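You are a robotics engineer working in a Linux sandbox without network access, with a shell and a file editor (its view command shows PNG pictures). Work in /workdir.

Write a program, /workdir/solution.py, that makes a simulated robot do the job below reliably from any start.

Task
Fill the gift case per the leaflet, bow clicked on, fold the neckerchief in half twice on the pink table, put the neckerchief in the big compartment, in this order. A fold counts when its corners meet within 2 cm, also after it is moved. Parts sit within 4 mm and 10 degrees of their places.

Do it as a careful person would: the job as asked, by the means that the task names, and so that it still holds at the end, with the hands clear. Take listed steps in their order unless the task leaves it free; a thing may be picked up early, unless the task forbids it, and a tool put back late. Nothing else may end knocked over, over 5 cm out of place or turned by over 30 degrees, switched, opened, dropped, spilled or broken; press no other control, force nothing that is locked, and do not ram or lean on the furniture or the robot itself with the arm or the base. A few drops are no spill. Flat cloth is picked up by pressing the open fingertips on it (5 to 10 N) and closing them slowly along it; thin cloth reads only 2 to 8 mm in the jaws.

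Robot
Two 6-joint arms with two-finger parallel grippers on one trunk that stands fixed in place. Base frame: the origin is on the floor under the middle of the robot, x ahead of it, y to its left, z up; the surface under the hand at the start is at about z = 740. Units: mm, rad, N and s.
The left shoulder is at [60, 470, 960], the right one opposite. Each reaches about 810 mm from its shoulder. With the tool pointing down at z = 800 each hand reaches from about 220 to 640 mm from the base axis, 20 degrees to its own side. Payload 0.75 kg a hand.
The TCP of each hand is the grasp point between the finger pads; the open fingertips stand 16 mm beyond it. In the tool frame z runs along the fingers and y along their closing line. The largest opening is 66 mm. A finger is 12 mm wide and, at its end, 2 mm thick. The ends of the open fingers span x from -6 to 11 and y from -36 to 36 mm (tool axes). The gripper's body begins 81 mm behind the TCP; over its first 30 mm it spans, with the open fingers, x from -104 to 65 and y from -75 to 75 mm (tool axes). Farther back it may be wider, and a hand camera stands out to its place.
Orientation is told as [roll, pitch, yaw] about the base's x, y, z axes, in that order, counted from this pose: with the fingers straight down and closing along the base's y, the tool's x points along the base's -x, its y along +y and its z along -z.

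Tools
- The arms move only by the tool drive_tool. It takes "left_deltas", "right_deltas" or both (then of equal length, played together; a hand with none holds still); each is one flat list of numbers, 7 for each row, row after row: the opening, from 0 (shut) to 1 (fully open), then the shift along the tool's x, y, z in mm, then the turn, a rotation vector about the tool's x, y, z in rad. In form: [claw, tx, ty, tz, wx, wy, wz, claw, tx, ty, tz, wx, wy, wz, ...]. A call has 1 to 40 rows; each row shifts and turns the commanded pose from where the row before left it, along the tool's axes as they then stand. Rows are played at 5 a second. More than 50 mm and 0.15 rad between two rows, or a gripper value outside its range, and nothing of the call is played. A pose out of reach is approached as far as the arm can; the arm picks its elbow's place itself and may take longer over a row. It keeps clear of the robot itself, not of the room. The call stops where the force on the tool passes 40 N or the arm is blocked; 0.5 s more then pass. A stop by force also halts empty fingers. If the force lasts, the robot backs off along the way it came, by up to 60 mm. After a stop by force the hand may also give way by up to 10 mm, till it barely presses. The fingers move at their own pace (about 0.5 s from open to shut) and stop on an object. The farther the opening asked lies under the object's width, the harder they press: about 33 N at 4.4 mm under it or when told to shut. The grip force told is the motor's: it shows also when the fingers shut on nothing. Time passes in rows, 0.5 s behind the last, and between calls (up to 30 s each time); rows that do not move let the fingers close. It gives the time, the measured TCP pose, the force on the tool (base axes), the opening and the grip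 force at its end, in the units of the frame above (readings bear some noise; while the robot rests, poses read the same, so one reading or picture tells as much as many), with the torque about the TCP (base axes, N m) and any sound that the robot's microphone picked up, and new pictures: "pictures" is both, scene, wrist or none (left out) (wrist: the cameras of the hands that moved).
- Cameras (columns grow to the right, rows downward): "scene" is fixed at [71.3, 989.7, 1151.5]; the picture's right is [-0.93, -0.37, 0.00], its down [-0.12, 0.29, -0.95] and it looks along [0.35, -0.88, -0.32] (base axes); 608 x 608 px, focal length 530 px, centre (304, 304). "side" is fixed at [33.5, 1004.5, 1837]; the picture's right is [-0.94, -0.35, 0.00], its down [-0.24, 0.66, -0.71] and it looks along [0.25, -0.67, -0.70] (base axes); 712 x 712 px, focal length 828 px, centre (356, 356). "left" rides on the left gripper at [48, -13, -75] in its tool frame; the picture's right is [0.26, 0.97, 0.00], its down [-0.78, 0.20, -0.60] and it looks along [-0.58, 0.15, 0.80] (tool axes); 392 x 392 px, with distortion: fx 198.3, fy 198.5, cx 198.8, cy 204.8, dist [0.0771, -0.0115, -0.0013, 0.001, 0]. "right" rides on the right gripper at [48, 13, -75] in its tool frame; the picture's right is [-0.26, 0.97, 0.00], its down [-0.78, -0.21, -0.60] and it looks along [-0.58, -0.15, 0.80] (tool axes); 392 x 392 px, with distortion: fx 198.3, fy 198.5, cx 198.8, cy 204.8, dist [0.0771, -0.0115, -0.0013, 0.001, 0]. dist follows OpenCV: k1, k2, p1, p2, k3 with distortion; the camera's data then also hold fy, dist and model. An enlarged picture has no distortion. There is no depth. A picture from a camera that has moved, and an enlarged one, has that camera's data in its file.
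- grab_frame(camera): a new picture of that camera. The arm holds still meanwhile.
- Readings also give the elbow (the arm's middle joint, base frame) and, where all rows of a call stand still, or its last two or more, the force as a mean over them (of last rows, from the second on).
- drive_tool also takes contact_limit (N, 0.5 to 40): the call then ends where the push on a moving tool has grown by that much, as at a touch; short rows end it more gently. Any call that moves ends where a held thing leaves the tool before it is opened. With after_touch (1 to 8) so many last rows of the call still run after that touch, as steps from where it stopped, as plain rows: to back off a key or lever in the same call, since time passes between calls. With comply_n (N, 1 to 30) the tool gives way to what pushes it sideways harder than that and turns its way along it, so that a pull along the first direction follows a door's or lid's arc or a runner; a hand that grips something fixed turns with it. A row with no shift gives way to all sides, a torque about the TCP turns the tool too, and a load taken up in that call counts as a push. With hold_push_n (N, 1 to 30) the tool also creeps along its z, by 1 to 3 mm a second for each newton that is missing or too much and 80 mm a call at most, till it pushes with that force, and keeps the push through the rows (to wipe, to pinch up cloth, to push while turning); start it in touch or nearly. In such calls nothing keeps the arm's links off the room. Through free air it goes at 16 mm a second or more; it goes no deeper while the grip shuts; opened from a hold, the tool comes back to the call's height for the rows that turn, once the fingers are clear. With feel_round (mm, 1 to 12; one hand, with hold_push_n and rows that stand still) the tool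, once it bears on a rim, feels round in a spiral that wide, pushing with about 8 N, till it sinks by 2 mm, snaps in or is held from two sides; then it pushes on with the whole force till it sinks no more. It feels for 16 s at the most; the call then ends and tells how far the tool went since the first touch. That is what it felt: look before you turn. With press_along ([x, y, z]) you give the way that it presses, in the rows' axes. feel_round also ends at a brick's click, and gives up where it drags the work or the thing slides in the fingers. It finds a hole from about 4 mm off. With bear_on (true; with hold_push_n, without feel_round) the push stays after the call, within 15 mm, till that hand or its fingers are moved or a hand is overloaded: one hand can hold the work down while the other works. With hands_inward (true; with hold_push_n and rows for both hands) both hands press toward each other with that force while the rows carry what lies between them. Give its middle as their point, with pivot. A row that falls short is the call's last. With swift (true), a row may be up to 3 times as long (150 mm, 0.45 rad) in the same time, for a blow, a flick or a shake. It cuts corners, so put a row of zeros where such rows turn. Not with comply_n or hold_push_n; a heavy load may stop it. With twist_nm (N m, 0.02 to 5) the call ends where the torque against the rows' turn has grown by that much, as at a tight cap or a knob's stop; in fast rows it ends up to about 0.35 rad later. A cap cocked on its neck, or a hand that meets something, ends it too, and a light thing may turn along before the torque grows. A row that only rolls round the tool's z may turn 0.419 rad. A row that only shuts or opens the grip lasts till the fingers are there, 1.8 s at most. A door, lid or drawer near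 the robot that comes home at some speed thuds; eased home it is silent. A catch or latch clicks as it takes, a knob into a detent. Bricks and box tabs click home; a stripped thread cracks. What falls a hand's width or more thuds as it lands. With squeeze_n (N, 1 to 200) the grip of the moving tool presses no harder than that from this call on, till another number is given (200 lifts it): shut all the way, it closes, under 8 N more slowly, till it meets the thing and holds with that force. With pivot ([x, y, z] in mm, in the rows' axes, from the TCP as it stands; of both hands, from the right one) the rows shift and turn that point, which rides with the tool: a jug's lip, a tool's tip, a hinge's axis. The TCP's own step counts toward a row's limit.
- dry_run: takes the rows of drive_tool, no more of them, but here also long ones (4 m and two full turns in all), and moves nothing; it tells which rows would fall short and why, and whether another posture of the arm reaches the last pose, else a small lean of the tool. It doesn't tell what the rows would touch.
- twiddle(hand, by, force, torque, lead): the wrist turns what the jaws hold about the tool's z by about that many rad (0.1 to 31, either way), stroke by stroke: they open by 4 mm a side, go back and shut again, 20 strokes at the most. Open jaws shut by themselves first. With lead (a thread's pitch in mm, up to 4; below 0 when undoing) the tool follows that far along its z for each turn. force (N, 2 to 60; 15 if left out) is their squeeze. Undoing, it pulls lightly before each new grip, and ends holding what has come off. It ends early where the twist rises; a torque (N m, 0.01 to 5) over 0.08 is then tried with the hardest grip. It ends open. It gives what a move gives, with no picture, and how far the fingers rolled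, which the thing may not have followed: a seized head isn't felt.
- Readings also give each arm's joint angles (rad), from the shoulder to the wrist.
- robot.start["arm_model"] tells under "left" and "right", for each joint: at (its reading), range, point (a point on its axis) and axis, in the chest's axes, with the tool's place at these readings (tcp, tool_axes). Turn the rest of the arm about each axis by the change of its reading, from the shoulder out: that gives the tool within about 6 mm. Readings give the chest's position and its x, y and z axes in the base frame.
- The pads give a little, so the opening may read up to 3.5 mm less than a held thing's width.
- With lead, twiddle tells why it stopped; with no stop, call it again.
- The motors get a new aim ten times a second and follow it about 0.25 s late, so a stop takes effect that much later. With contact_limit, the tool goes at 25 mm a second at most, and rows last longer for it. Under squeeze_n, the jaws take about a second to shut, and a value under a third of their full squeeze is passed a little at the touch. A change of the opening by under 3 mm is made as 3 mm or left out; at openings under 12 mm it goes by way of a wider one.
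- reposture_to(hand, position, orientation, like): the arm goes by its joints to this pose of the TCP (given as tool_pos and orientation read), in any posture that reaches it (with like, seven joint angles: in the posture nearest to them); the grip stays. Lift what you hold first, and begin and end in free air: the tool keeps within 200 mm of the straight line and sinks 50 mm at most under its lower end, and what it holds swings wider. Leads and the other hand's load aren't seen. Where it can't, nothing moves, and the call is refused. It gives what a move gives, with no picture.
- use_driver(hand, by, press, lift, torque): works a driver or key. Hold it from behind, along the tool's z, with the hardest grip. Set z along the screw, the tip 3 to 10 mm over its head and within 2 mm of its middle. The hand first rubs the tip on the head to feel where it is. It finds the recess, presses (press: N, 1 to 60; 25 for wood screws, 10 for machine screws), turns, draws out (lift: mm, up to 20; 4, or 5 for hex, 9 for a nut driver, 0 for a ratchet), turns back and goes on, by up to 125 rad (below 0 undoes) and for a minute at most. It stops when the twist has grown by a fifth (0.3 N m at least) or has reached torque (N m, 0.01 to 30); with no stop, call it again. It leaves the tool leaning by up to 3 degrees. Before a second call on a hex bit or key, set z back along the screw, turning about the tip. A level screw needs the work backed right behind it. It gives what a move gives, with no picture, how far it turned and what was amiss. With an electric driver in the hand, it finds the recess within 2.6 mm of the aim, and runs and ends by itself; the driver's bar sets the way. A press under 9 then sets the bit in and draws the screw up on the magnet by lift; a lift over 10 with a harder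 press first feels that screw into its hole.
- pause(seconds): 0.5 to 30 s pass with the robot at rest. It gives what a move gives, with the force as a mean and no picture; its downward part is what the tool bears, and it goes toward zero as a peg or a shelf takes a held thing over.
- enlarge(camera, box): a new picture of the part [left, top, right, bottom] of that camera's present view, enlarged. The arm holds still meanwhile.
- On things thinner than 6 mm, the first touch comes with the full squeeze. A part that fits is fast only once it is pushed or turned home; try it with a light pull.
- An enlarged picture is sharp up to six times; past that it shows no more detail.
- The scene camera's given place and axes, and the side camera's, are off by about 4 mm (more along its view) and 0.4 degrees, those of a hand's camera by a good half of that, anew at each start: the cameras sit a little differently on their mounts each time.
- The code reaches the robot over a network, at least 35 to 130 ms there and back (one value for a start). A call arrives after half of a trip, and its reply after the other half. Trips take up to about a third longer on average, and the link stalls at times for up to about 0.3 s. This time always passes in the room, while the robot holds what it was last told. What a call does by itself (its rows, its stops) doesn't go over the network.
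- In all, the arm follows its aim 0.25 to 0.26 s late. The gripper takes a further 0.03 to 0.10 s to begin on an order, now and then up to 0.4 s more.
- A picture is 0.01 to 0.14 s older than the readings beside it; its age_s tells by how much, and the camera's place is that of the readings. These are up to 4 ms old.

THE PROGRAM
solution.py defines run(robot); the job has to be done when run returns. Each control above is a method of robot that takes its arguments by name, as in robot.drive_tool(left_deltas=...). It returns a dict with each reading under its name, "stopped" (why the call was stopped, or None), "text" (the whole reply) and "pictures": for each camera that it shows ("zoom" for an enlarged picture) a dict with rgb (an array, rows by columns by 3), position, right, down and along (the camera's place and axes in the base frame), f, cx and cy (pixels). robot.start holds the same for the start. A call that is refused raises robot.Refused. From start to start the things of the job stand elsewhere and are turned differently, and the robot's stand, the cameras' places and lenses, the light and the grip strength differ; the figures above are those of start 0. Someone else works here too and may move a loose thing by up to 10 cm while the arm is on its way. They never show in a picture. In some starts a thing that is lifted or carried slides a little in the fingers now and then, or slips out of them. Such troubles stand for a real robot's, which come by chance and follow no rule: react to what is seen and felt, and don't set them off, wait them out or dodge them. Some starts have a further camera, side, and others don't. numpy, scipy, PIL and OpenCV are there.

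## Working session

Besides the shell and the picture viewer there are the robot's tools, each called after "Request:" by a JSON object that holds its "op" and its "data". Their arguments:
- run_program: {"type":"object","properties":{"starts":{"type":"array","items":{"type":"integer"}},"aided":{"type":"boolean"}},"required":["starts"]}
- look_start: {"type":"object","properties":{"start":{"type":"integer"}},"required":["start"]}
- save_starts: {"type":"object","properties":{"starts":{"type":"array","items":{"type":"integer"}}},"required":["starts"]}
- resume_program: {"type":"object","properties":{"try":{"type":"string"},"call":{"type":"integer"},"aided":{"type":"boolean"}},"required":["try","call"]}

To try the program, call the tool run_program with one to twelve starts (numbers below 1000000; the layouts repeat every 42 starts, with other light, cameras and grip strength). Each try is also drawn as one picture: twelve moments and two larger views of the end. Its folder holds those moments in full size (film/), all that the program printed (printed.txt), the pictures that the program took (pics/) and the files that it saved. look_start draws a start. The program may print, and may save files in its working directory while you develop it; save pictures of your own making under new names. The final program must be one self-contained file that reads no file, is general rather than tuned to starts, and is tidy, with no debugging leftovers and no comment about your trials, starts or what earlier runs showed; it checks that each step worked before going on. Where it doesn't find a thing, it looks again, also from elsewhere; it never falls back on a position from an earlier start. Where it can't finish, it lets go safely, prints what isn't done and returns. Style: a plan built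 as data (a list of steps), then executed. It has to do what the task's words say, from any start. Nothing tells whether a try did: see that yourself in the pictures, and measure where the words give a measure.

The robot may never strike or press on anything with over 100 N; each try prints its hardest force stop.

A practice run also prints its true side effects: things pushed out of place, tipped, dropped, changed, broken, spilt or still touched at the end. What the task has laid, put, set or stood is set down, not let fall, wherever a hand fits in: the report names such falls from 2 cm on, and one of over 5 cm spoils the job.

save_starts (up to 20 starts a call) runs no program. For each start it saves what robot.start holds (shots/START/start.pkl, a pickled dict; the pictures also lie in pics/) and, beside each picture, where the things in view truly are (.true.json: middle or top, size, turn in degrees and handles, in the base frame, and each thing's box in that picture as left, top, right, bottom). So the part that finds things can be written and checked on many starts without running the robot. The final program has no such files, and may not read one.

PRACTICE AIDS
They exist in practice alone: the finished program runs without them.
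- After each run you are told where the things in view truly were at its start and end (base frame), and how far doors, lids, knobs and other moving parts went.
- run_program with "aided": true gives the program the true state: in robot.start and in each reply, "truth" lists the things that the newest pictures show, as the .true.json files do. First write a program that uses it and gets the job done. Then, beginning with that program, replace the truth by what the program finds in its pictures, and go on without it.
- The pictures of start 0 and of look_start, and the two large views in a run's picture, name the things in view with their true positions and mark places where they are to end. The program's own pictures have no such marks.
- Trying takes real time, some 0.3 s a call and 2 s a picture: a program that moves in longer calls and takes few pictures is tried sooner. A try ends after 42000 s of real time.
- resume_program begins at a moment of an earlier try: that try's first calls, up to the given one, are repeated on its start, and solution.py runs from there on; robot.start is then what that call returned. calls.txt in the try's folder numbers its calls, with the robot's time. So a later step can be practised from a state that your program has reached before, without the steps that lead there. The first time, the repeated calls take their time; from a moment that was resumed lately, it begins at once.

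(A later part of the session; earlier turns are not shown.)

```bash
cd /workdir && cat src/s4_vision.py src/s6_world.py src/s7_routes.py
```

```text
# ---------------------------------------------------------------------------------------------
# Pictures
# ---------------------------------------------------------------------------------------------

def sample(image, pixels):
    return cv2.remap(image, pixels.astype(np.float32), None, cv2.INTER_LINEAR, borderMode=cv2.BORDER_REPLICATE)


def tint(rgb):
    logs = np.log((rgb + 20) / np.float32(TABLE_RGB.mean() + 20))
    return np.stack([logs[..., 0] - logs[..., 1], logs[..., 2] - logs[..., 1], logs.mean(-1)], -1)


def likeness(tints, colour):
    mean, spread = np.array(COLOURS[colour], np.float32)
    red, blue, light = ((tints[..., k] - mean[k]) / spread[k] for k in range(3))
    if colour in ("table", "cream"):  # these often lie in shadow
        light = np.maximum(light, 0.55 * light)
    return np.square(np.square(6 / (6 + red * red + blue * blue + light * light)))


class View:
    """A picture, balanced on the table's colour, with the camera that took it."""
    STRANGE = 0.0002  # the likeness of any pixel to colours that are not listed

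    def __init__(self, picture, camera, balance=1.0, arms=()):
        self.camera, self.pose, self.arms = camera, camera.pose(), list(arms)
        self.rgb = cv2.GaussianBlur((np.asarray(picture["rgb"]) * balance).astype(np.float32), (0, 0), 0.7)
        self.size = np.array(self.rgb.shape[1::-1])
        self.focal = np.array([picture["f"], picture.get("fy", picture["f"])])
        self.centre = np.array([picture["cx"], picture["cy"]]) - 0.5
        self.distortion = np.array(picture.get("dist", np.zeros(5)), float)
        self.tints, self.masks = tint(self.rgb), {}

    def keep(self):
        """Unties a hand camera's view from the arm, so that it stays of use when that moves on."""
        self.camera = copy.copy(self.camera)
        tool = self.camera.parent = copy.copy(self.camera.parent)
        tool.wobble = tool.belief.clone(tool.wobble)
        return self

    def project(self, points):
        local = apply(inv(self.pose), points)
        x, y = np.moveaxis(local[..., :2] / np.maximum(local[..., 2:], 1e-3), -1, 0)
        k1, k2, p1, p2, _ = self.distortion
        r2 = np.minimum(x * x + y * y, 3)
        gain = 1 + k1 * r2 + k2 * r2 * r2 + np.clip(2 * (p1 * y + p2 * x), -0.1, 0.1)
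        return np.stack([x * gain + p2 * r2, y * gain + p1 * r2], -1) * self.focal + self.centre

    def rays(self, pixels):
        flat = (np.asarray(pixels, float) - self.centre) / self.focal
        if self.distortion.any():
            flat = cv2.undistortPoints(flat[:, None], np.eye(3), self.distortion)[:, 0]
        return unit(np.c_[flat, np.ones(len(flat))]) @ self.pose[:3, :3].T

    def shows(self, pixels, margin=0):
        return ((pixels > margin) & (pixels < self.size - 1 - margin)).all(-1)

    def grid(self, count):
        steps = (np.arange(count) + 0.5) / count
        return np.stack(np.meshgrid(steps, steps), -1).reshape(-1, 2) * self.size

    def likeness_to_any(self):
        return sum(likeness(self.tints, colour) for colour in COLOURS)

    def chance(self, pixels, colour, against=""):
        """The chance that these pixels have the colour rather than the other one, or any other."""
        if (colour, against) not in self.masks:
            own = likeness(self.tints, colour)
            if against:
                total = own + likeness(self.tints, against)
            else:
                total = self.likeness_to_any - sum(likeness(self.tints, name) for name in PALE - {colour} if colour in PALE)
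            self.masks[colour, against] = np.uint8(255 * own / (total + self.STRANGE))
        return sample(self.masks[colour, against], pixels) / np.float32(255)


def cast(view, scene, pixels):
    """For each pixel: distance, index in the scene, solid and colour of what should be seen there."""
    rays, eye = view.rays(pixels), view.pose[:3, 3]
    depth, colour = np.full(len(rays), np.inf), np.full(len(rays), "", "U8")
    index, solid = np.full((2, len(rays)), -1)
    for k, (shape, pose) in enumerate(scene):
        near = np.flatnonzero(norm(np.cross(rays, apply(pose, shape.middle) - eye), axis=1) < shape.radius)
        if len(near):
            reach, hit = shape.cast(apply(inv(pose), eye), rays[near] @ pose[:3, :3])
            closer = reach < depth[near]
            near, hit = near[closer], hit[closer]
            depth[near], index[near], solid[near], colour[near] = reach[closer], k, hit, shape.colours[hit]
    return depth, index, solid, colour


class Outline:
    """Points on the visible outline of a shape, with the colours expected on both sides."""

    def __init__(self, view, shape, pose, others, count=300):
        self.view = view
        eye = view.pose[:3, 3]
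        facing = shape.planes[:, :3] @ apply(inv(pose), eye) + shape.planes[:, 3] > 0
        edges = shape.edges[facing[shape.edges[:, 2]] != facing[shape.edges[:, 3]]]
        starts, ends = apply(pose, shape.points[edges[:, 0]]), apply(pose, shape.points[edges[:, 1]])
        lengths = np.r_[0, np.cumsum(norm(ends - starts, axis=1))]
        along = np.interp((np.arange(4000) + 0.5) / 4000 * lengths[-1], lengths, np.arange(len(lengths)))
        edge = along.astype(int)
        points = starts[edge] + (ends - starts)[edge] * (along - edge)[:, None]
        pixels = view.project(points)
        tangents = view.project(points + unit(ends - starts)[edge] * lengths[-1] / 4000) - pixels
        run = np.cumsum(norm(tangents, axis=1) * view.shows(pixels, 5))
        keep = np.flatnonzero(np.diff(run // max(2.5, run[-1] / count), prepend=0))
        self.points, self.pixels, self.normals = points[keep], pixels[keep], unit(tangents[keep] @ [[0, 1], [-1, 0]])
        self.pairs, self.trust = [], np.zeros(0)
        if len(keep):
            self.keep_visible(edges[edge[keep], 4], [(shape, pose)] + others)

    def keep_visible(self, solids, scene):
        view = self.view
        sides = np.r_[self.pixels - 1.2 * self.normals, self.pixels + 1.2 * self.normals]
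        depth, index, solid, colour = (a.reshape(2, -1) for a in cast(view, scene, sides))
        own = (index == 0) & (solid == solids)
        flip = own[1]
        self.normals[flip] *= -1
        depth[:, flip], colour[:, flip] = depth[::-1, flip], colour[::-1, flip]
        distance = norm(self.points - view.pose[:3, 3], axis=1)
        keep = ((own[0] != own[1]) & (colour[0] != colour[1]) & (colour[0] != "")
                & (depth[1] > distance * (1 - 8 / view.focal[0]) - 3))
        self.points, self.pixels, self.normals = self.points[keep], self.pixels[keep], self.normals[keep]
        inner, outer = colour[:, keep]
        self.pairs = [(pair, (inner == pair[0]) & (outer == pair[1])) for pair in sorted(set(zip(inner, outer)))]
        self.trust = np.where(outer == "", 0.3, 1.0)
        self.scale = view.focal[0] / distance[keep]
        self.beyond = 3.0 * self.scale[:, None] * self.normals
        if len(self):
            self.beyond[cast(view, scene, self.pixels + 1.4 * self.beyond)[3] != outer] = 0

    def __len__(self):
        return len(self.points)

    def telling(self):
        """How much this view can tell about the shape, from 0 to 1."""
        return min(1.0, self.trust.sum() / 50)

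    def contrast(self, pixels, gap):
        """How well the colours on both sides of trial places (point, trial, 2) fit, from 0 to 1."""
        fit = np.zeros(pixels.shape[:2])
        for pair, chosen in self.pairs:
            places, step = pixels[chosen], gap * self.normals[chosen, None]
            outside = self.view.chance(places + step, *pair)
            if pair == ("wood", "table"):  # a glint on the rim looks like a strip of the table
                outside = np.maximum(outside, self.view.chance(places + step + self.beyond[chosen, None], *pair))
            fit[chosen] = self.view.chance(places - step, *pair) * (1 - outside)
        return fit

    def match(self, reach):
        """For each point, the offset of the best edge along its normal, and how good that is."""
        steps = np.arange(-reach - 2, reach + 3)
        pixels = self.pixels[:, None] + steps[:, None] * self.normals[:, None]
        across = (self.normals @ [[0, 1], [-1, 0]])[:, None]
        profile = sum(sample(self.view.rgb, pixels + k * across) for k in (-1, 0, 1)) / 3
        slope = norm(profile[:, 2:] - profile[:, :-2], axis=2) / 2
        before, here, after = slope[:, :-2], slope[:, 1:-1], slope[:, 2:]
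        contrast = np.maximum(self.contrast(pixels[:, 2:-2], 2.2), 0.1)
        quality = ((here >= before) & (here > after)) * np.clip(here / 6, 0, 1) * contrast
        offsets = steps[2:-2] + np.clip((before - after) / np.minimum(before - 2 * here + after, -1e-6) / 2, -1, 1)
        best = (quality * here ** 0.3 * np.exp(-0.5 * (offsets / reach) ** 2)).argmax(1)
        rows = np.arange(len(self))
        return offsets[rows, best], quality[rows, best]

    def flows(self):
        """How each point moves in the picture for a motion of the shape: (point, 2, 6)."""
        slopes = np.stack([self.view.project(self.points + 0.01 * axis) - self.pixels for axis in np.eye(3)], -1) * 100
        return np.concatenate([slopes, np.cross(self.points[:, None], slopes)], -1)


def search(outlines, flows, dice):
    """The mix of the flows (for each outline: point, 2, mode), each of unit spread, that fits best."""
    slopes = [np.einsum("pi,pim->pm", outline.normals, flow) for outline, flow in zip(outlines, flows)]
    weights = unit(np.array([outline.telling() + 1e-6 for outline in outlines])) ** 2
    squares, modes = np.linalg.eigh(sum(slope.T @ slope / len(slope) for slope in slopes))
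    modes = modes[:, squares > 1.5][:, -8:]
    count = modes.shape[1]
    mean, root, best = np.zeros(count), np.eye(count) * 1.2, np.zeros((1, count))
    for _ in range(7 if squares[-1] > 4 else 0):
        trials = np.r_[best[:1], mean + dice.standard_normal((300, count)) @ root.T]
        blurs = [norm(slope @ modes @ root) / np.sqrt(len(slope)) for slope in slopes]
        scores = -0.006 * np.square(trials).sum(1)
        for outline, flow, blur, weight in zip(outlines, flows, blurs, weights):
            pixels = outline.pixels[:, None] + (flow @ modes @ trials.T).transpose(0, 2, 1)
            contrast = outline.contrast(pixels, 2.2) + outline.contrast(pixels, max(2.2, 0.5 * blur))
            scores += weight * outline.trust @ contrast / outline.trust.sum()
        best = trials[np.argsort(-scores)[:25]]
        mean, root = best[:8].mean(0), np.linalg.cholesky(np.cov(best.T) * 1.2 + 1e-6 * np.eye(count))
        if max(blurs) < 1.5:
            break
    return modes @ best[0]


def refine(outlines, flows, now, reach):
    """Moves the outlines onto edges within reach: (mix of the flows, information, share of each that fits)."""
    matches, change = [outline.match(reach) for outline in outlines], now
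    for scale in (reach, reach / 2, reach / 3, reach / 3):
        information, pull, shares = np.eye(len(now)), 0.0, []
        for outline, flow, (offsets, quality) in zip(outlines, flows, matches):
            slopes, noise = np.einsum("pi,pim->pm", outline.normals, flow), np.hypot(0.55, 0.25 * outline.scale)
            misses = offsets - slopes @ (change - now)
            confirmed = np.where(quality > 0.25, abs(misses) < 2.5 * noise, 0.5 * (quality > 0.05) * (abs(misses) < noise))
            shares.append(outline.trust @ confirmed / outline.trust.sum())
            weights = quality * outline.trust / (1 + (misses / np.maximum(scale, noise)) ** 2) ** 2
            weights /= noise ** 2 * max(1.0, outline.trust.sum() / 40)
            information = information + slopes.T @ (weights[:, None] * slopes)
            pull = pull + slopes.T @ (weights * (offsets + slopes @ now))
        change = np.linalg.solve(information, pull)
    return change, information, np.array(shares)


UNSEEN = 0.36  # the share that is credited to an outline which no view shows


def fit(views, node, scene, dice, need):
    """Fits the node's outline to all views at once; gives the share of it that they confirm.

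    The belief takes the result over if that is as much as needed.
    """
    belief, share = node.belief, UNSEEN
    prior, certainty = belief.mean, 0.0
    for reach in (0, 6, 3, 2):
        outlines = []
        for view in views:
            view.pose = view.camera.pose()
            others = scene + [entry for entry in view.arms if entry[0] is not node.shape]
            outlines.append(Outline(view, node.shape, node.pose(), others, 400 if reach else 130))
        outlines = [outline for outline in outlines if len(outline) >= 8]
        if not outlines:
            share = 0.0 if reach else UNSEEN
            break
        views = [outline.view for outline in outlines]
        effect = np.vstack([node.motions() - view.camera.motions() for view in views])
        values, vectors = np.linalg.eigh(effect @ belief.cov @ effect.T)
        spreads = np.sqrt(np.maximum(values, 0) + 1e-10)
        effect = vectors.T @ effect / spreads[:, None]
        gain = belief.cov @ effect.T
        flows = [outline.flows() @ root for outline, root in zip(outlines, np.split(vectors * spreads, len(views)))]
        if reach:
            change, information, shares = refine(outlines, flows, effect @ (belief.mean - prior), reach)
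            certainty = gain @ (np.eye(len(change)) - inv(information)) @ gain.T
            weights = [outline.telling() for outline in outlines] * (0.4 + shares)
            share = (weights @ shares + 0.25 * UNSEEN) / (weights.sum() + 0.25)
        else:
            change = search(outlines, flows, dice)
        belief.mean = prior + gain @ change
    else:  # DEV
        [trace(o.view, node, o, s) for o, s in zip(outlines, shares)]  # DEV
    belief.mean, belief.cov = (belief.mean, belief.cov - certainty) if share >= need else (prior, belief.cov)
    for view in views:
        view.pose = view.camera.pose()
    return share


class TableMap:
    """Colours seen over the table, layer by layer, as several views agree on them."""
    CELL = 4.0
    XS, YS = np.arange(150, 950, CELL), np.arange(-850, 850, CELL)

    def __init__(self, views, known=()):
        self.views, self.layers = views, {}
        self.depths = [np.minimum(cast(view, view.arms + [(STAND, np.eye(4)), *known], view.grid(100))[0], 1e4)
                       for view in views]
        patches = cv2.findContours(cv2.erode(np.uint8(self.layer("table", 1) > 0.3), np.ones((7, 7))),
                                   cv2.RETR_EXTERNAL, cv2.CHAIN_APPROX_SIMPLE)[0]
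        patches = [patch for patch in patches if cv2.contourArea(patch) > 300]
        self.top = np.full((len(self.XS), len(self.YS)), not patches, np.uint8)
        if patches:
            cv2.fillConvexPoly(self.top, cv2.convexHull(np.vstack(patches)), 1)
        self.top &= np.any([norm(self.grid(0) - shoulder, axis=2) < 850 for shoulder in SHOULDERS.values()], 0)

    def grid(self, height):
        return np.stack(np.meshgrid(self.XS, self.YS, [TABLE_Z + height], indexing="ij"), -1)[:, :, 0]

    def layer(self, colour, height):
        if height not in self.layers:
            seen, total, grid = dict.fromkeys(COLOURS, 0), 0.6, self.grid(height)
            for view, depth in zip(self.views, self.depths):
                at, distance = np.float32(view.project(grid)), norm(grid - view.pose[:3, 3], axis=2)
                free = cv2.erode(depth.reshape(100, 100).astype(np.float32), np.ones((3, 3)))
                sharpness = np.float32(np.minimum(1, 2.5 * view.focal[0] / distance) ** 2)
                weight = view.shows(at) * (sample(free, at / view.size * 100 - 0.5) > distance) * sharpness
                seen, total = {name: seen[name] + view.chance(at, name) * weight for name in seen}, total + weight
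            seen["rack"] += seen["ply"]  # it is partly hidden by the dividers that stand in it
            self.layers[height] = {name: seen[name] / total for name in seen}
        return self.layers[height][colour]

    def find(self, shape, colours, stances, count=4):
        """The likeliest poses of a shape as (score, pose); stances are its poses over the origin."""
        found = []
        half = int(shape.radius / self.CELL) + 5
        steps = np.arange(-half, half + 1) * self.CELL
        for stance, yaws in stances:
            top = apply(stance, shape.points)[:, 2].max()
            slices = []
            for height in [h for h in (1, 14, 30, 54, 120, 200) if h < top]:
                grid = np.stack(np.meshgrid(steps, steps, [height], indexing="ij"), -1).reshape(-1, 3)
                distances = shape.distances(apply(inv(stance), grid))
                for colour in colours:
                    distance = distances[:, shape.colours == colour].min(1).reshape(len(steps), -1)
                    inside, around = distance < 1, (distance > 6) & (distance < 20)
                    if inside.any():
                        kernel = inside / inside.sum() - 0.7 * around / around.sum()
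                        slices.append((self.layer(colour, height), kernel.astype(np.float32)))
            for yaw in yaws:
                spin = cv2.getRotationMatrix2D((half, half), np.degrees(yaw), 1)
                scores = sum(cv2.filter2D(layer, -1, cv2.warpAffine(kernel, spin, kernel.shape),
                                          borderType=cv2.BORDER_CONSTANT) for layer, kernel in slices)
                scores *= self.top / len(slices)
                for _ in range(count):
                    i, j = np.unravel_index(scores.argmax(), scores.shape)
                    found.append((scores[i, j], frame((self.XS[i], self.YS[j], TABLE_Z), (0, 0, yaw)) @ stance))
                    scores[max(i - 6, 0):i + 7, max(j - 6, 0):j + 7] = -1
        best = []
        for score, pose in sorted(found, key=lambda entry: -entry[0]):
            if all(norm(pose[:3, 3] - other[:3, 3]) > 25 or pose[2, :3] @ other[2, :3] < 0.9 for _, other in best):
                best.append((score, pose))
        return best[:count]


# ---------------------------------------------------------------------------------------------
# The workplace as the robot knows it
# ---------------------------------------------------------------------------------------------

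def surface_points(shape, spacing):
    """Points along all edges of a shape."""
    starts, ends = shape.points[shape.edges[:, 0]], shape.points[shape.edges[:, 1]]
    points = np.vstack([np.linspace(a, b, int(norm(b - a) / spacing) + 2) for a, b in zip(starts, ends)])
    return points[np.unique((points / (spacing / 2)).round(), axis=0, return_index=True)[1]]


ARM_POINTS = {link: surface_points(ARM_SHAPES[link], 18) for link in (3, 5)}
FINGER_POINTS = surface_points(fingers(20), 9)


def hand_at(tip, yaw, lean=0.0, towards=None):
    """A tool pose by its fingertips' place; with lean they point out along the heading towards."""
    towards = yaw if towards is None else towards
    return frame(tip, (0, 0, towards)) @ frame(turn=(0, -lean, 0)) @ yawed(yaw - towards) @ TOOL_DOWN @ frame(-FINGERTIP)


class World:
    def __init__(self, robot):
        self.robot, self.belief, self.dice = robot, Belief(), np.random.default_rng(0)
        self.arms = {side: Arm(robot, self.belief, side) for side in SHOULDERS}
        self.cameras, self.balances, self.first_views = {}, {}, {}
        self.case, self.racks, self.parts, self.things = None, [], [], []
        for name, picture in robot.start["pictures"].items():
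            self.add_camera(name, picture)
        self.fixed_cameras = [name for name in self.cameras if name not in self.arms]

    def add_camera(self, name, picture):
        axes = Rotation.from_matrix(np.array([picture[key] for key in ("right", "down", "along")]).T)
        pose = frame(picture["position"], axes.as_rotvec())
        if name in self.arms:
            tool = self.arms[name].tool
            camera = Node(self.belief, tool, inv(tool.pose()) @ pose, (2.5, 2, 3.5, 0.004, 0.004, 0.004), name=name)
        else:
            camera = Node(self.belief, None, pose, (6, 6, 6, 0.006, 0.006, 0.006), name=name)
        view = View(picture, camera)
        pixels = view.project(block(np.arange(230, 700, 10), np.arange(-450, 450, 10), [TABLE_Z]))
        colours = sample(view.rgb, pixels[view.shows(pixels)][None])[0]
        pink = (abs(tint(colours) - COLOURS["table"][0]) < (0.13, 0.18, 0.6)).all(1)
        self.cameras[name] = camera
        self.balances[name] = TABLE_RGB / np.median(colours[pink], 0) if pink.sum() > 50 else np.ones(3)
        self.first_views[name] = View(picture, camera, self.balances[name], self.arm_shapes())

    def add(self, name, shape):
        return Node(self.belief, None, np.eye(4), np.zeros(6), shape, name)

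    def scene(self, without=None):
        """The things on the table and the furniture, as (shape, pose)."""
        return [(TABLE, np.eye(4)), (STAND, np.eye(4))] + [(node.shape, node.pose()) for node in self.things
                                                           if node is not without]

    def arm_shapes(self):
        return [entry for arm in self.arms.values() for entry in arm.shapes()]

    def develop(self, name, picture):
        """A view in which the known things have their usual brightness."""
        view = View(picture, self.cameras[name], self.balances[name], self.arm_shapes())
        pixels = view.grid(24)
        colours, tints = cast(view, self.scene() + view.arms, pixels)[3], sample(view.tints, pixels[None])[0]
        excess = [0.0] * 10
        for colour, weight in (("table", 4), ("cream", 2), ("rack", 1), ("wood", 1), ("purple", 1)):
            misses = tints[colours == colour] - COLOURS[colour][0]
            excess += list(misses[norm(misses[:, :2], axis=1) < 0.12, 2]) * weight
        return View(picture, view.camera, self.balances[name] * np.exp(-1.1 * np.median(excess)), view.arms)

    def picture(self, name, points=None):
        """A new view from a camera, enlarged round the given points; None if it can't show them."""
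        camera, whole = self.cameras[name], self.first_views[name]
        if points is None:
            return self.develop(name, self.robot.grab_frame(camera=name)["pictures"][name])
        pixels = whole.project(apply(whole.pose @ inv(camera.pose()), points))
        if not whole.shows(pixels).any():
            return None
        pixels = np.clip(pixels, 0, whole.size)
        width = int(np.clip(np.ptp(pixels, axis=0).max() * 1.1 + 16, whole.size[0] / 6, whole.size.min()))
        corner = np.clip((pixels.min(0) + pixels.max(0) - width) / 2, 0, whole.size - width).astype(int)
        reply = self.robot.enlarge(camera=name, box=[*corner.tolist(), *(corner + width).tolist()])
        return self.develop(name, reply["pictures"]["zoom"])

    def pictures(self, arm, points=None):
        views = [self.picture(name, points) for name in self.fixed_cameras + [arm.side]]
        return [view for view in views if view]

    def fit(self, views, node, need=0.5):
        return fit(views, node, self.scene(node), self.dice, need)

    def choose(self, node, views, guesses, enough=np.inf):
        """Keeps the best confirmed of the guesses (bonus, pose or None for the present one, spread)."""
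        before = best = (UNSEEN + 0.08, self.belief.mean, self.belief.cov, node.parent, node.anchor)
        for bonus, pose, spread in guesses:
            self.belief.mean, self.belief.cov = before[1].copy(), before[2].copy()
            node.parent, node.anchor = before[3:]
            if pose is None:
                node.loosen(spread)
            else:
                node.put(None, pose, spread)
            merit = bonus + self.fit(views, node, 0)
            note("candidate", node.name, node.pose()[:3, 3], bonus, merit - bonus)  # DEV
            if merit > best[0]:
                best = (merit, self.belief.mean, self.belief.cov, node.parent, node.anchor)
            if best[0] > enough:
                break
        _, self.belief.mean, self.belief.cov, node.parent, node.anchor = best
        return best is not before

    def identify(self, node, views, candidates, spread):
        """Puts the node at one of the candidates (score, pose), if the views confirm it."""
        guesses = [(0.5 * score - 0.05, pose, spread) for score, pose in candidates
                   if score > max(0.04, 0.5 * candidates[0][0])]
        found = self.choose(node, views, guesses)
        if found and node not in self.things:
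            self.things.append(node)
        return found

    def track(self, node, views, spread, scales=(1, 4, 4, 12)):
        """Measures a node again that has likely moved by the spread, but maybe by much more."""
        return self.choose(node, views, [(-0.03 * np.log(scale), None, np.multiply(spread, scale))
                                         for scale in scales], 0.7)


# ---------------------------------------------------------------------------------------------
# Finding a way
# ---------------------------------------------------------------------------------------------

class Room:
    """What one arm has to keep clear of."""

    def __init__(self, world, arm, ignore=(), parked=False):
        self.arm = arm
        solids = [(TABLE, np.eye(4)), (STAND, np.eye(4))]
        solids += [(node.shape, node.pose()) for node in world.things if node not in ignore and node is not arm.held]
        solids += [entry for other in world.arms.values() if other is not arm and not parked for entry in other.shapes()]
        self.solids = [(shape, inv(pose)) for shape, pose in solids]

    def gap(self, points, enough=30.0):
        gap = enough
        for shape, inverse in self.solids:
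            local = apply(inverse, points)
            local = local[((local > shape.low - gap) & (local < shape.high + gap)).all(1)]
            if len(local):
                gap = min(gap, shape.distances(local).min())
        return gap

    def arm_gap(self, pose):
        frames = link_frames(self.arm.side, joints_for(self.arm.side, pose))
        return self.gap(np.vstack([apply(frames[link], points) for link, points in ARM_POINTS.items()]))


def finger_points(opening):
    return FINGER_POINTS + np.sign(FINGER_POINTS) * (0, opening / 2 - 10, 0)


def within_reach(arm, pose):
    """The pose, shifted level towards or away from the shoulder as little as it takes."""
    outwards = unit((pose[:3, 3] - LINKS[5, 2] * pose[:3, 2] - SHOULDERS[arm.side]) * (1, 1, 0))
    for shift in sorted(range(-400, 200, 5), key=abs):
        if arm.reaches(frame(outwards * shift) @ pose):
            return frame(outwards * shift) @ pose
    raise Trouble("out of reach")


def upright_hand(arm, tip, yaw, margin=0.08):
    """The least leaning pose that brings the fingertips there."""
    for lean in np.arange(0, 1.15, 0.04):
        pose = hand_at(tip, yaw, lean, heading(tip - SHOULDERS[arm.side]))
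        if arm.reaches(pose, margin):
            return pose
    return None


def route(arm, goal, load, height, tuck):
    """Poses that lift the load to the height, swing it over, tucked in by so many mm, and lower it."""
    def lifted(pose):
        return raised(pose, max(0, TABLE_Z + height - apply(pose, load)[:, 2].min()))

    start = arm.pose()
    ends = [within_reach(arm, lifted(pose)) for pose in (start, goal)]
    first, last = (joints_for(arm.side, pose) for pose in ends)
    count = int(max(norm(ends[1][:3, 3] - ends[0][:3, 3]) / 35, abs(last - first).max() / 0.13, tuck / 12)) + 1
    swing = []
    for share in np.arange(1, count) / count:
        pose = link_frames(arm.side, first + (last - first) * share)[-1]
        inwards = unit((SHOULDERS[arm.side] - pose[:3, 3]) * (1, 1, 0))
        swing.append(within_reach(arm, lifted(frame(inwards * tuck * np.sin(np.pi * share)) @ pose)))
    return line(start, ends[0], 22) + swing + ends[1:] + line(ends[1], goal, 18)


def travel(world, arm, goal):
    """Takes the hand to the goal, over and round whatever is in the way."""
    room, load = Room(world, arm), finger_points(max(arm.grip, arm.tool.opening))
    if arm.held:
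        load = np.r_[load, apply(arm.held.local(), surface_points(arm.held.shape, 12))]

    def clearance(pose):
        return min(room.gap(apply(pose, load)), room.arm_gap(pose))

    wanted, routes = min(14, clearance(arm.pose()) - 1, clearance(goal) - 1), []
    lowest = 0 if norm((goal - arm.pose())[:2, 3]) < 20 else 62
    for tuck, height in itertools.product((0, 70, 140), (lowest, 90, 118, 170)):
        poses = route(arm, goal, load, height, tuck)
        routes.append((min(map(clearance, poses)), poses))
        if routes[-1][0] >= wanted:
            break
    gap, poses = max(routes, key=lambda entry: entry[0])
    if gap < min(wanted, 3) - 2:
        raise Trouble("no free way for the arm")
    arm.follow([arm.tool.readings_at(pose) for pose in poses])


def park(world, arm):
    rest = hand_at(SHOULDERS[arm.side] * (1, 1.25, 1) + (250, 0, 0), 0)
    if norm(arm.pose()[:3, 3] - rest[:3, 3]) > 60:
        travel(world, arm, rest)


def make_way(world, arm):
    for other in world.arms.values():
        if other is not arm:
            park(world, other)
```

```bash
cd /workdir && cat src/s8_parts.py src/s9_assembly.py src/sz_plan.py; ls runs/026_start13 runs/026_start1; cat tools/b.sh tools/o.sh tools/mont.py
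```

```text
# ---------------------------------------------------------------------------------------------
# The parts and how they are found
# ---------------------------------------------------------------------------------------------

QUARTER = np.pi / 2


def spins(count, span=2 * np.pi):
    return np.arange(count) * span / count


class Kind:
    """A sort of part.  It is held across its y axis, with the fingertips at one of the grips (x, z)."""

    def __init__(self, name, shape, colour, symmetry, width, grips, squeeze, rocking=0.002):
        self.name, self.shape, self.colour, self.symmetry = name, shape, colour, symmetry
        self.width, self.grips, self.squeeze = width, grips, squeeze
        self.slip = np.array([1, 0.05 + 5 * rocking, 1, rocking, 0.025 + rocking, rocking])
        self.standing = frame((0, 0, -shape.low[2])), spins(36 // symmetry, 2 * np.pi / symmetry)
        self.lying = frame((0, 0, -shape.low[1]), (QUARTER, 0, 0)), spins(36)


LONG = Kind("long divider", LONG_DIVIDER, "ply", 2, 5, [(22, 2)], 30)
SHORT = Kind("short divider", SHORT_DIVIDER, "ply", 2, 4, [(0, 2)], 30)
GREETING = Kind("greeting card", CARD, "card", 2, 2, [(0, 3)], 30)
SOAP = Kind("soap box", Shape([(centred(38, 38, 78), "green")]), "green", 4, 38, [(0, 15)], 12)
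INCENSE = Kind("incense box", Shape([(centred(38, 38, 78), "blue")]), "blue", 4, 38, [(0, 15)], 12)
ROSE = Kind("rose water bottle", bottle("rose", "gold"), "rose", 24, 24.8, [(0, 25)], 25)
AMBER = Kind("amber oil bottle", bottle("amber", "black"), "amber", 24, 24.8, [(0, 25)], 25)
RIBBON = Kind("red bow", BOW, "red", 8, 38, [(0, -5)], 25, rocking=0.04)


# Fingertip places (ahead of the case, aside from it, height) and turns of the hand.
LOOKOUTS = ((-50, 40, 930, -0.2), (-120, -10, 865, -1.5), (40, 210, 980, -1.6), (50, 420, 990, -1.5),
            (-130, 250, 920, -1.0), (-60, 260, 980, 0.4))


def look_round(world, arm):
    """Views of this arm's half of the table; the case and the fingers in them calibrate the arm."""
    sign, case, views = np.sign(SHOULDERS[arm.side][1]), world.case.pose(), []
    make_way(world, arm)
    arm.grip = FULL_OPENING
    for x, y, z, yaw in LOOKOUTS:
        travel(world, arm, within_reach(arm, hand_at((case[0, 3] + x, case[1, 3] + sign * y, z), sign * yaw)))
        view = world.picture(arm.side)
        world.track(world.case, [view], np.zeros(6))
        world.fit([view], arm.hand)
        views.append(view.keep())
    return views


def find_case(world):
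    views = [world.first_views[name] for name in world.fixed_cameras + list(world.arms)]
    world.case = world.add("gift case", CASE)
    facing_leaflet = [(np.eye(4), np.radians(np.arange(-80, 81, 10)))]
    for _ in range(2):
        candidates = TableMap(views).find(CASE, ["cream", "wood"], facing_leaflet, 2)
        if world.identify(world.case, views[:-2], candidates * 3, on_table(20, 0.12)):
            return
        for arm in world.arms.values():
            park(world, arm)
        views = [world.picture(name) for name in world.fixed_cameras + list(world.arms)]
    raise Trouble("the gift case is not to be seen")


def free_slots(world, part):
    """The rack slots that the part can stand in, as (rack, pose in it)."""
    row = (-54, -18, 18, 54)
    shape, offsets = {LONG: (LONG_RACK, [0]), SHORT: (SHORT_RACK, row), GREETING: (SHORT_RACK, row)}.get(part.kind, (0, ()))
    taken = [other.pose() for other in world.parts if other is not part and other in world.things]
    slots = [(rack, frame((0, y, FLOOR - part.shape.low[2]))) for rack in world.racks if rack.shape is shape for y in offsets]
    return [(rack, pose) for rack, pose in slots if all(norm((rack.pose() @ pose - other)[:3, 3]) > 15 for other in taken)]


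def colour_share(world, views, part, pose):
    """How much of the part's colour shows where it would be seen at that pose."""
    seen = []
    for view in views:
        outline = Outline(view, part.shape, pose, world.scene(part) + view.arms, 60)
        if len(outline):
            inside = outline.pixels - 1.8 * outline.normals
            seen += list(view.chance(inside[None], part.kind.colour, "table")[0])
    return np.sum(seen) / (len(seen) + 10)


def find_part(world, part, table):
    """Searches the racks and the whole table top."""
    kind = part.kind
    taken = [other.pose()[:3, 3] for other in world.parts if other is not part and other in world.things]
    racked = [rack.pose() @ pose for rack, pose in free_slots(world, part)]
    racked = [(colour_share(world, table.views, part, pose) - 0.2, pose) for pose in racked]
    if racked and world.identify(part, table.views, [max(racked, key=lambda entry: entry[0])], on_table(1, 0.01)):
        return True
    loose = [(score, pose) for score, pose in table.find(kind.shape, [kind.colour], [kind.standing])
             if all(norm(pose[:2, 3] - place[:2]) > 20 for place in taken)]
    if kind.symmetry in (4, 8):
        loose += [(score, pose @ yawed(np.pi / kind.symmetry)) for score, pose in loose[:1]]
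    return world.identify(part, table.views, loose, on_table(5, 1.2 / kind.symmetry if kind.symmetry > 2 else 0.08))


def survey(world):
    for arm in world.arms.values():
        arm.resync()
    find_case(world)
    views = [world.first_views[name] for name in world.fixed_cameras]
    for side in ("right", "left"):
        views += look_round(world, world.arms[side])
    views[:len(world.fixed_cameras)] = [world.picture(name) for name in world.fixed_cameras]
    take_stock(world, views)


def search_for_parts(world):
    """Looks round again for the parts that have gone missing."""
    for side in ("left", "right"):
        missing = [part for part in world.parts if part not in world.things]
        if missing:
            views = look_round(world, world.arms[side]) + [world.picture(name) for name in world.fixed_cameras]
            table = TableMap(views, world.scene()[2:])
            for part in missing:
                find_part(world, part, table)


def take_stock(world, views):
    table = TableMap(views, world.scene()[2:])
    for name, shape, colour, yaws, spread in (("leaflet", LEAFLET, "paper", np.radians(np.arange(-40, 41, 8)), 15),
                                              ("long rack", LONG_RACK, "rack", spins(18, np.pi), 6),
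                                              ("short rack", SHORT_RACK, "rack", spins(18, np.pi), 6),
                                              ("neckerchief", CLOTH, "purple", spins(15, QUARTER), 8)):
        node = world.add(name, shape)
        if not world.identify(node, views, table.find(shape, [colour], [(np.eye(4), yaws)]), on_table(spread, 0.08)):
            note("MISSING", name)  # DEV
            continue
        if colour == "rack":
            world.racks.append(node)
        table = TableMap(views, world.scene()[2:])
        node.loosen(on_table(0.5, 0.003))
    for kind in (SOAP, INCENSE, ROSE, AMBER, RIBBON, SHORT, SHORT, SHORT, GREETING, LONG):
        part = world.add(kind.name, kind.shape)
        part.kind, part.place = kind, None
        world.parts.append(part)
        find_part(world, part, table)
    compare(world)  # DEV


# ---------------------------------------------------------------------------------------------
# Filling the case
# ---------------------------------------------------------------------------------------------

class Place:
    """Where a part belongs in the case, or rests in another holder.

    The way in leads through the given offsets from there, with the hand stirring by so many mm
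    along x and y.
    """

    def __init__(self, middle, yaw, way, stir=(0, 0), clicks=False, holder=None):
        self.local, self.way = frame(middle, (0, 0, yaw)), np.array(way, float)
        self.stir, self.clicks, self.holder, self.height = stir, clicks, holder, way[0][2] + 5

    def pose(self, world, offset=(0, 0, 0)):
        return (self.holder or world.case).pose() @ frame(offset) @ self.local

    def offsets(self):
        pace = 0.5 if any(self.stir) else 4.0
        steps = np.vstack([np.linspace(a, b, int((a - b)[2] / pace) + 2)[1:] for a, b in zip(self.way, self.way[1:])])
        angles = np.arange(len(steps) - 2)
        steps[:-2, :2] += np.c_[np.cos(angles), np.sin(angles)] * self.stir
        return steps


def strain(arm, pose, lift):
    """How awkward a pose is for the arm; infinite if it, or the pose so much higher, is out of reach."""
    lean = np.arccos(np.clip(-pose[2, 2], -1, 1))
    if lean > 1.25:
        return np.inf
    joints = arm.tool.readings_at(pose)
    margin = min((joints - JOINT_MIN).min(), (JOINT_MAX - joints).min())
    if margin < 0.04 or not arm.reaches(raised(pose, lift)):
        return np.inf
    return lean + 0.05 / margin + 0.08 * abs(joints[5]) + 0.1 * abs(joints[3])


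def best_turn(room, kind, pose, grasp, opening, lift):
    """Of the tool poses that the part's symmetry allows for a grasp: (cost, pose) of the best."""
    options = [pose @ yawed(angle) @ grasp for angle in spins(kind.symmetry)]
    best = np.inf, None
    for cost, option in sorted(((strain(room.arm, o, lift), o) for o in options), key=lambda entry: entry[0]):
        if cost >= best[0]:
            break
        gap = min(room.gap(apply(option, finger_points(opening)), 15), room.arm_gap(option) - 6)
        if gap > 1 and cost + 2 / gap < best[0]:
            best = cost + 2 / gap, option
    return best


def plan_grasp(world, part, start, goal, lift):
    """The best (cost, arm, tool pose) to take a part at start so that it can be set down at goal."""
    kind, best = part.kind, (np.inf, None, None)
    for arm in world.arms.values():
        room = Room(world, arm, [part], parked=True)
        for (x, z), tilt in itertools.product(kind.grips, np.radians(sorted(range(-150, 151, 5), key=abs))):
            grasp = frame((x, 0, z), (0, tilt, 0)) @ TOOL_DOWN @ frame(-FINGERTIP)
            leans = [np.arccos(np.clip(-(pose @ grasp)[2, 2], -1, 1)) for pose in (start, goal) if pose[2, 2] > 0.9]
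            if sum(leans) < best[0]:
                setting = best_turn(room, kind, goal, grasp, kind.width + 8, lift)[0]
                if setting < best[0]:
                    taking, pose = best_turn(room, kind, start, grasp, kind.width + 18, 25)
                    if setting + taking < best[0]:
                        best = setting + taking, arm, pose
    return best


def around(node, margin):
    low, high = node.shape.low - margin, node.shape.high + margin
    return apply(node.pose(), block(*zip(low, high)))


def sight_landmarks(world, arm, views):
    """Brings the case, and with it the arm's calibration, up to date."""
    world.track(world.case, views, on_table(0.8, 0.006))
    for node in world.racks + [part for part in world.parts if part.place and part.kind in (LONG, SHORT)]:
        world.fit(views, node, 0.55)
    if not arm.held:
        world.fit([view for view in views if view.camera.name == arm.side], arm.hand, 0.55)


def check_loose_parts(world, views):
    """Finds those parts again that have been moved."""
    gone = [part for part in world.parts if part in world.things and not part.parent
            and world.fit(views, part, np.inf) < UNSEEN - 0.05]
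    if gone:
        note("GONE", [part.name for part in gone])  # DEV
        world.things = [node for node in world.things if node not in gone]
        table = TableMap(views, world.scene()[2:])
        for part in gone:
            find_part(world, part, table)


def take(world, part, goal, lift):
    """Picks the part up so that it can be set down at the goal; gives the arm that holds it."""
    kind = part.kind
    cost, arm, pose = plan_grasp(world, part, part.pose(), goal, lift)
    if arm is None:
        raise Trouble("no way to grasp it")
    note("take", part.name, arm.side, cost, np.degrees(joints_for(arm.side, pose)), np.degrees(np.arccos(-pose[2, 2])))  # DEV
    grasp = inv(part.pose()) @ pose
    make_way(world, arm)
    arm.grip = kind.width + 18
    above = apply(part.pose(), part.shape.points)[:, 2].max() + 14 - apply(pose, FINGERTIP)[2]
    travel(world, arm, within_reach(arm, raised(pose, TABLE_Z + 135 - pose[2, 3])))
    views = world.pictures(arm)
    sight_landmarks(world, arm, views)
    check_loose_parts(world, views)
    if part not in world.things or norm((part.pose() @ grasp - pose)[:3, 3]) > 8:
        raise Trouble("it has been moved")
    travel(world, arm, within_reach(arm, raised(pose, above)))
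    views = world.pictures(arm, around(part, 25))
    sight_landmarks(world, arm, views)
    if not world.track(part, views, on_table(2, 0.05)):
        world.things.remove(part)
        raise Trouble("it is not where it was")
    compare(world, [part.name])  # DEV
    if norm(turn_of(inv(pose) @ part.pose() @ grasp)) > 0.2 or norm((part.pose() @ grasp - pose)[:3, 3]) > 10:
        raise Trouble("it has been moved")
    pose = part.pose() @ grasp
    arm.settle(raised(pose, above - 9), 1.6)
    arm.settle(pose, 1.5, height=1.5)
    arm.set_grip(0, squeeze_n=kind.squeeze)
    note("gripped", arm.tool.opening)  # DEV
    if abs(arm.tool.opening - kind.width + 1) > 4.5 or arm.tool.opening < 0.3:
        raise Trouble("the fingers missed it")
    held = inv(grasp)
    held[[0, 2], 3] = (inv(arm.pose()) @ part.pose())[[0, 2], 3]
    part.put(arm.tool, held, kind.slip + (0.5, 0.25, 0.5, 0.013, 0.015, 0.013))
    part.place = None
    arm.held = part
    arm.move(raised(arm.pose(), 20))
    return arm


def sight_held(world, arm, place):
    """Measures the held part and its place together."""
    part = arm.held
    views = world.pictures(arm, np.r_[around(part, 5), apply(place.pose(world), centred(70, 70, 30))])
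    sight_landmarks(world, arm, views)
    if arm.tool.opening < 0.3 or not world.track(part, views, part.kind.slip):
        raise Trouble("it is not in the hand")
    note("held", world.belief.mean[part.slots] * [1, 1, 1, 57, 57, 57])  # DEV
    compare(world, [part.name])  # DEV


def misfit(world, part, place):
    """How far the part is off its place: (shift in the place's axes, angle)."""
    pose = inv(place.pose(world)) @ part.pose()
    turns = spins(120 if part.kind.symmetry > 8 else part.kind.symmetry)
    return pose[:3, 3], min(norm(turn_of(yawed(angle) @ pose)) for angle in turns)


def insert(world, arm, place):
    """One try at leading the held part into its place; tells whether it is in."""
    part, kind = arm.held, arm.held.kind
    pose = best_turn(Room(world, arm), kind, place.pose(world), inv(part.local()), kind.width + 8, place.height)[1]
    if pose is None:
        raise Trouble("its place is out of reach")
    spin = inv(place.pose(world)) @ pose @ part.local()

    def tool_at(*offset):
        return place.pose(world, offset) @ spin @ inv(part.local())

    def height():
        return misfit(world, part, place)[0][2]

    travel(world, arm, within_reach(arm, tool_at(0, 0, place.height + 6)))
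    sight_held(world, arm, place)
    arm.settle(tool_at(*place.way[0]), point=part.local()[:3, 3])
    arm.heard = ""
    arm.follow([arm.tool.readings_at(tool_at(*offset)) for offset in place.offsets()])
    note("entered", (arm.pose() - tool_at(*place.way[-1]))[:3, 3], arm.force)  # DEV
    entered = height() < place.way[-1, 2] + 4.5
    if entered:
        sight_held(world, arm, place)
        shift, angle = misfit(world, part, place)
        note("misfit", shift, np.degrees(angle))  # DEV
        if any(place.stir):
            entered = norm(shift[:2]) < 3 and shift[2] < place.way[-1, 2] + 5 and angle * part.shape.radius < 4
        else:
            arm.settle(tool_at(0, 0, 3), 1.0, part.local()[:3, 3])
    if entered:
        arm.move(tool_at(0, 0, -1.5), step=4)
        note("down", (arm.pose() - tool_at(0, 0, 0))[:3, 3], arm.force, arm.heard)  # DEV
        entered = height() < 4
    if place.clicks:
        for force in (10, 16, 22, 28, 34):
            if entered and not arm.heard:
                arm.push(-force * UP)
                note("push", force, height(), arm.force, arm.heard)  # DEV
        entered = bool(arm.heard)
        arm.move(raised(arm.pose(), 0.5))
    if not entered:
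        note("RETRY", part.name)  # DEV
        arm.move(within_reach(arm, raised(arm.pose(), place.height - height())), step=5)
    return entered


def withdraw(arm, opening, height):
    """Opens the fingers and draws them straight up, till their tips are at that height."""
    arm.set_grip(min(opening, FULL_OPENING))
    arm.move(within_reach(arm, raised(arm.pose(), max(0, height - apply(arm.pose(), FINGER_POINTS)[:, 2].min()))))


def seat(world, arm, place):
    """Sets the held part into the place, lets go and measures where it has ended."""
    part, spread = arm.held, (1.5, 1.5, 1.5, 0.02, 0.02, 0.02)
    if not any(insert(world, arm, place) for _ in range(5)):
        raise Trouble("it does not go in")
    part.put(None, part.pose(), spread)
    arm.held = None
    withdraw(arm, part.kind.width + 9, around(part, 0)[:, 2].max() + 15)
    views = world.pictures(arm, around(part, 30))
    sight_landmarks(world, arm, views)
    if not place.holder:
        part.put(world.case, inv(world.case.pose()) @ part.pose(), np.zeros(6))
    seen = world.track(part, views, spread)
    shift, angle = misfit(world, part, place)
    note("SEATED", part.name[:5], seen, shift, np.degrees(angle), "true", true_misfit(part, place))  # DEV
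    if not seen:
        world.things.remove(part)
    elif not place.holder and norm(shift) < 3.3 and angle < 0.13:
        part.place = place


def resting_places(world, arm):
    """Free rack slots and spots on the table where the held part could be set down."""
    part, room = arm.held, Room(world, arm, parked=True)
    for rack, pose in free_slots(world, part):
        yield Place(pose[:3, 3], 0, [(0, 0, 16), (0, 0, 5)], (1.5, 1.5), holder=rack)
    ground = world.add("table", None)
    circle = turned([(r, TABLE_Z + 14) for r in np.arange(0, part.shape.high[0] + 60, 15)])
    spots = block(np.arange(290, 560, 20), world.case.pose()[1, 3] + np.arange(-300, 460, 20), [0])
    for spot in sorted(spots, key=lambda spot: abs(norm((spot - SHOULDERS[arm.side])[:2]) - 430)):
        if room.gap(circle + spot) > 10:
            for yaw in spins(8, np.pi):
                yield Place(spot + (TABLE_Z - part.shape.low[2]) * UP, yaw, [(0, 0, 16), (0, 0, 9)], holder=ground)


def let_go(world):
    """Sets down what the hands hold, and takes them clear."""
    for arm in world.arms.values():
        part = arm.held
        if part and arm.tool.opening < max(0.3, part.kind.width - 6):
            world.things.remove(part)
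            part = arm.held = None
        if part:
            room = Room(world, arm)
            for place in resting_places(world, arm):
                if best_turn(room, part.kind, place.pose(world), inv(part.local()), part.kind.width + 8, 30)[0] < 3:
                    seat(world, arm, place)
                    break
        elif arm.tip()[2] < TABLE_Z + 105:
            withdraw(arm, arm.tool.opening + 10, TABLE_Z + 110)


def fit_part(world, kind, place):
    """Fetches a part of that kind and sets it into the place."""
    holder = next((arm for arm in world.arms.values() if arm.held), None)
    parts = [part for part in world.parts if part.kind is kind and not part.place]
    if not any(part in world.things for part in parts):
        search_for_parts(world)
    parts = [part for part in parts if part in world.things]
    if not parts:
        raise Trouble("it is not to be seen")
    part = holder.held if holder else min(parts, key=lambda part: norm(misfit(world, part, place)[0]))
    seat(world, holder or take(world, part, place.pose(world), place.height), place)
    if not part.place:
        raise Trouble("it does not sit right")


def draw_case_near(world):
    """Where the clip is at the very end of the arm's reach, pulls the case up to 3 cm nearer."""
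    card, case = next(part for part in world.parts if part.kind is GREETING), world.case.pose()
    arm = min(world.arms.values(), key=lambda a: norm(card.pose()[:3, 3] - SHOULDERS[a.side]))
    excess = norm((apply(case, (PIN_X, CLIP_Y, 0)) - arm.tool.mount.pose()[:3, 3])[:2]) - 655
    handle = np.array([-112, 103.5 * np.sign(SHOULDERS[arm.side][1]), 0])
    room, hull = Room(world, arm, [world.case], parked=True), surface_points(CASE, 15) + (0, 0, 10)
    pulls = [unit(handle) * length for length in (30, 24, 18, 12) if length < excess]
    pulls = [pull for pull in pulls if room.gap(apply(case, hull + pull)) > 7]
    grasp = hand_at(handle + (0, 0, 22), 0)
    if not pulls or not arm.reaches(case @ grasp) or room.gap(apply(case @ grasp, finger_points(24))) < 4:
        return
    make_way(world, arm)
    arm.grip = 24
    travel(world, arm, raised(case @ grasp, 30))
    arm.settle(raised(case @ grasp, 20), 2.0)
    arm.move(case @ grasp)
    arm.set_grip(0, squeeze_n=30)
    arm.move(case @ frame(pulls[0]) @ inv(case) @ arm.pose(), step=4)
    world.case.anchor = world.case.anchor @ frame(pulls[0])
    arm.set_grip(18)
    arm.move(raised(arm.pose(), 60))
    world.track(world.case, world.pictures(arm, around(world.case, 20)), on_table(4, 0.03))
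    note("PULLED", inv(case) @ world.case.pose()[:, 3], true_misfit(card, PLAN[-1][2][1]))  # DEV


# ---------------------------------------------------------------------------------------------
# The plan
# ---------------------------------------------------------------------------------------------

CELL_X = -108.25
INTO_SLOTS = [(0, 0, 34), (0, 0, 21)]
ALONG_DIVIDER = [(-3, 0, 41), (-3, 0, 35), (1.4, 0, 33.5), (1.4, 0, 26), (0, 0, 21)]
INTO_CELL = [(0, 0, 42), (0, 0, 10)]
PLAN = [
    ("look round", survey, ()),
    ("draw the case near", draw_case_near, ()),
    ("long divider", fit_part, (LONG, Place((-79, 0, FLOOR + 19), QUARTER, INTO_SLOTS, (1.5, 2.5)))),
    *[("short divider", fit_part, (SHORT, Place((CELL_X, y, FLOOR + 19), 0, ALONG_DIVIDER, (0, 1.3))))
      for y in (-50, 0, 50)],
    ("incense box", fit_part, (INCENSE, Place((CELL_X, -75.5, FLOOR + 39), 0, INTO_CELL))),
    ("soap box", fit_part, (SOAP, Place((CELL_X, 75.5, FLOOR + 39), 0, INTO_CELL))),
    ("amber oil bottle", fit_part, (AMBER, Place((CELL_X, -25, FLOOR + 45), 0, INTO_CELL))),
    ("rose water bottle", fit_part, (ROSE, Place((CELL_X, 25, FLOOR + 45), 0, INTO_CELL))),
    ("greeting card", fit_part,
     (GREETING, Place((PIN_X, CLIP_Y, RIM + 23), QUARTER, [(0, 0, 16), (0, 0, 5)], (1.5, 0)))),
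    ("bow", fit_part, (RIBBON, Place((PIN_X, 0, RIM + 12), 0, [(0, 0, 11), (0, 0, 2)], (1.5, 1.5), clicks=True))),
]
TRIES = 6


def carry_out(world, name, action, arguments):
    """Repeats a step till its own checks pass; tells whether they did."""
    for _ in range(TRIES):
        try:
            let_go(world)
            action(world, *arguments)
            return True
        except (Trouble, world.robot.Refused) as trouble:
            print(f"{name}: {trouble}")
            note("TROUBLE", trouble)  # DEV
    return False
runs/026_start1:
c01_.jpg
c02_pinch.jpg
c03_1half.jpg
c04_1hang.jpg
c05_1laid.jpg
c06_1free.jpg
c07_pinch2.jpg
c08_2half.jpg
c09_2hang.jpg
c10_2laid.jpg
c11_2free.jpg
calls.txt
film
film.png
log.pkl
moves.pkl
out.txt
pics
printed.txt
shots.pkl
solution.py

runs/026_start13:
c01_.jpg
c02_pinch.jpg
calls.txt
film
film.png
log.pkl
moves.pkl
out.txt
pics
printed.txt
shots.pkl
solution.py
# build dev solution with a main from stdin
cat src/s*.py src/dev.py > solution.py; cat >> solution.py; echo 'run = devrun(main)' >> solution.py; python3 -c "exec(open('solution.py').read())"
n=$(ls runs | tail -1 | cut -d_ -f1); for d in runs/${n}_*; do echo == $d; grep -E "$1" $d/out.txt | cut -c1-${2:-400}; grep -A30 Traceback $d/out.txt | tail -8; done
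import sys, cv2, numpy as np
def mont(files, out, cols=3, size=None, labels=True):
    ims=[];import os;os.path.exists(out) and os.remove(out)
    for f in files:
        im=cv2.imread(f) if isinstance(f,str) else f
        if size: 
            s=size/max(im.shape[:2]); im=cv2.resize(im,None,fx=s,fy=s,interpolation=cv2.INTER_AREA if s<1 else cv2.INTER_CUBIC)
        if labels and isinstance(f,str):
            im=im.copy(); t='/'.join(f.split('/')[-3:]).replace('pics/','').replace('.png','')
            cv2.putText(im,t,(3,12),0,0.4,(0,0,0),3);cv2.putText(im,t,(3,12),0,0.4,(255,255,255),1)
        ims.append(im)
    h=max(i.shape[0] for i in ims); w=max(i.shape[1] for i in ims)
    rows=(len(ims)+cols-1)//cols
    o=np.zeros((rows*h,cols*w,3),np.uint8)
    for k,i in enumerate(ims):
        o[(k//cols)*h:(k//cols)*h+i.shape[0],(k%cols)*w:(k%cols)*w+i.shape[1]]=i
    cv2.imwrite(out,o)
if __name__=='__main__':
    mont(sys.argv[4:],sys.argv[1],int(sys.argv[2]),int(sys.argv[3]))
```

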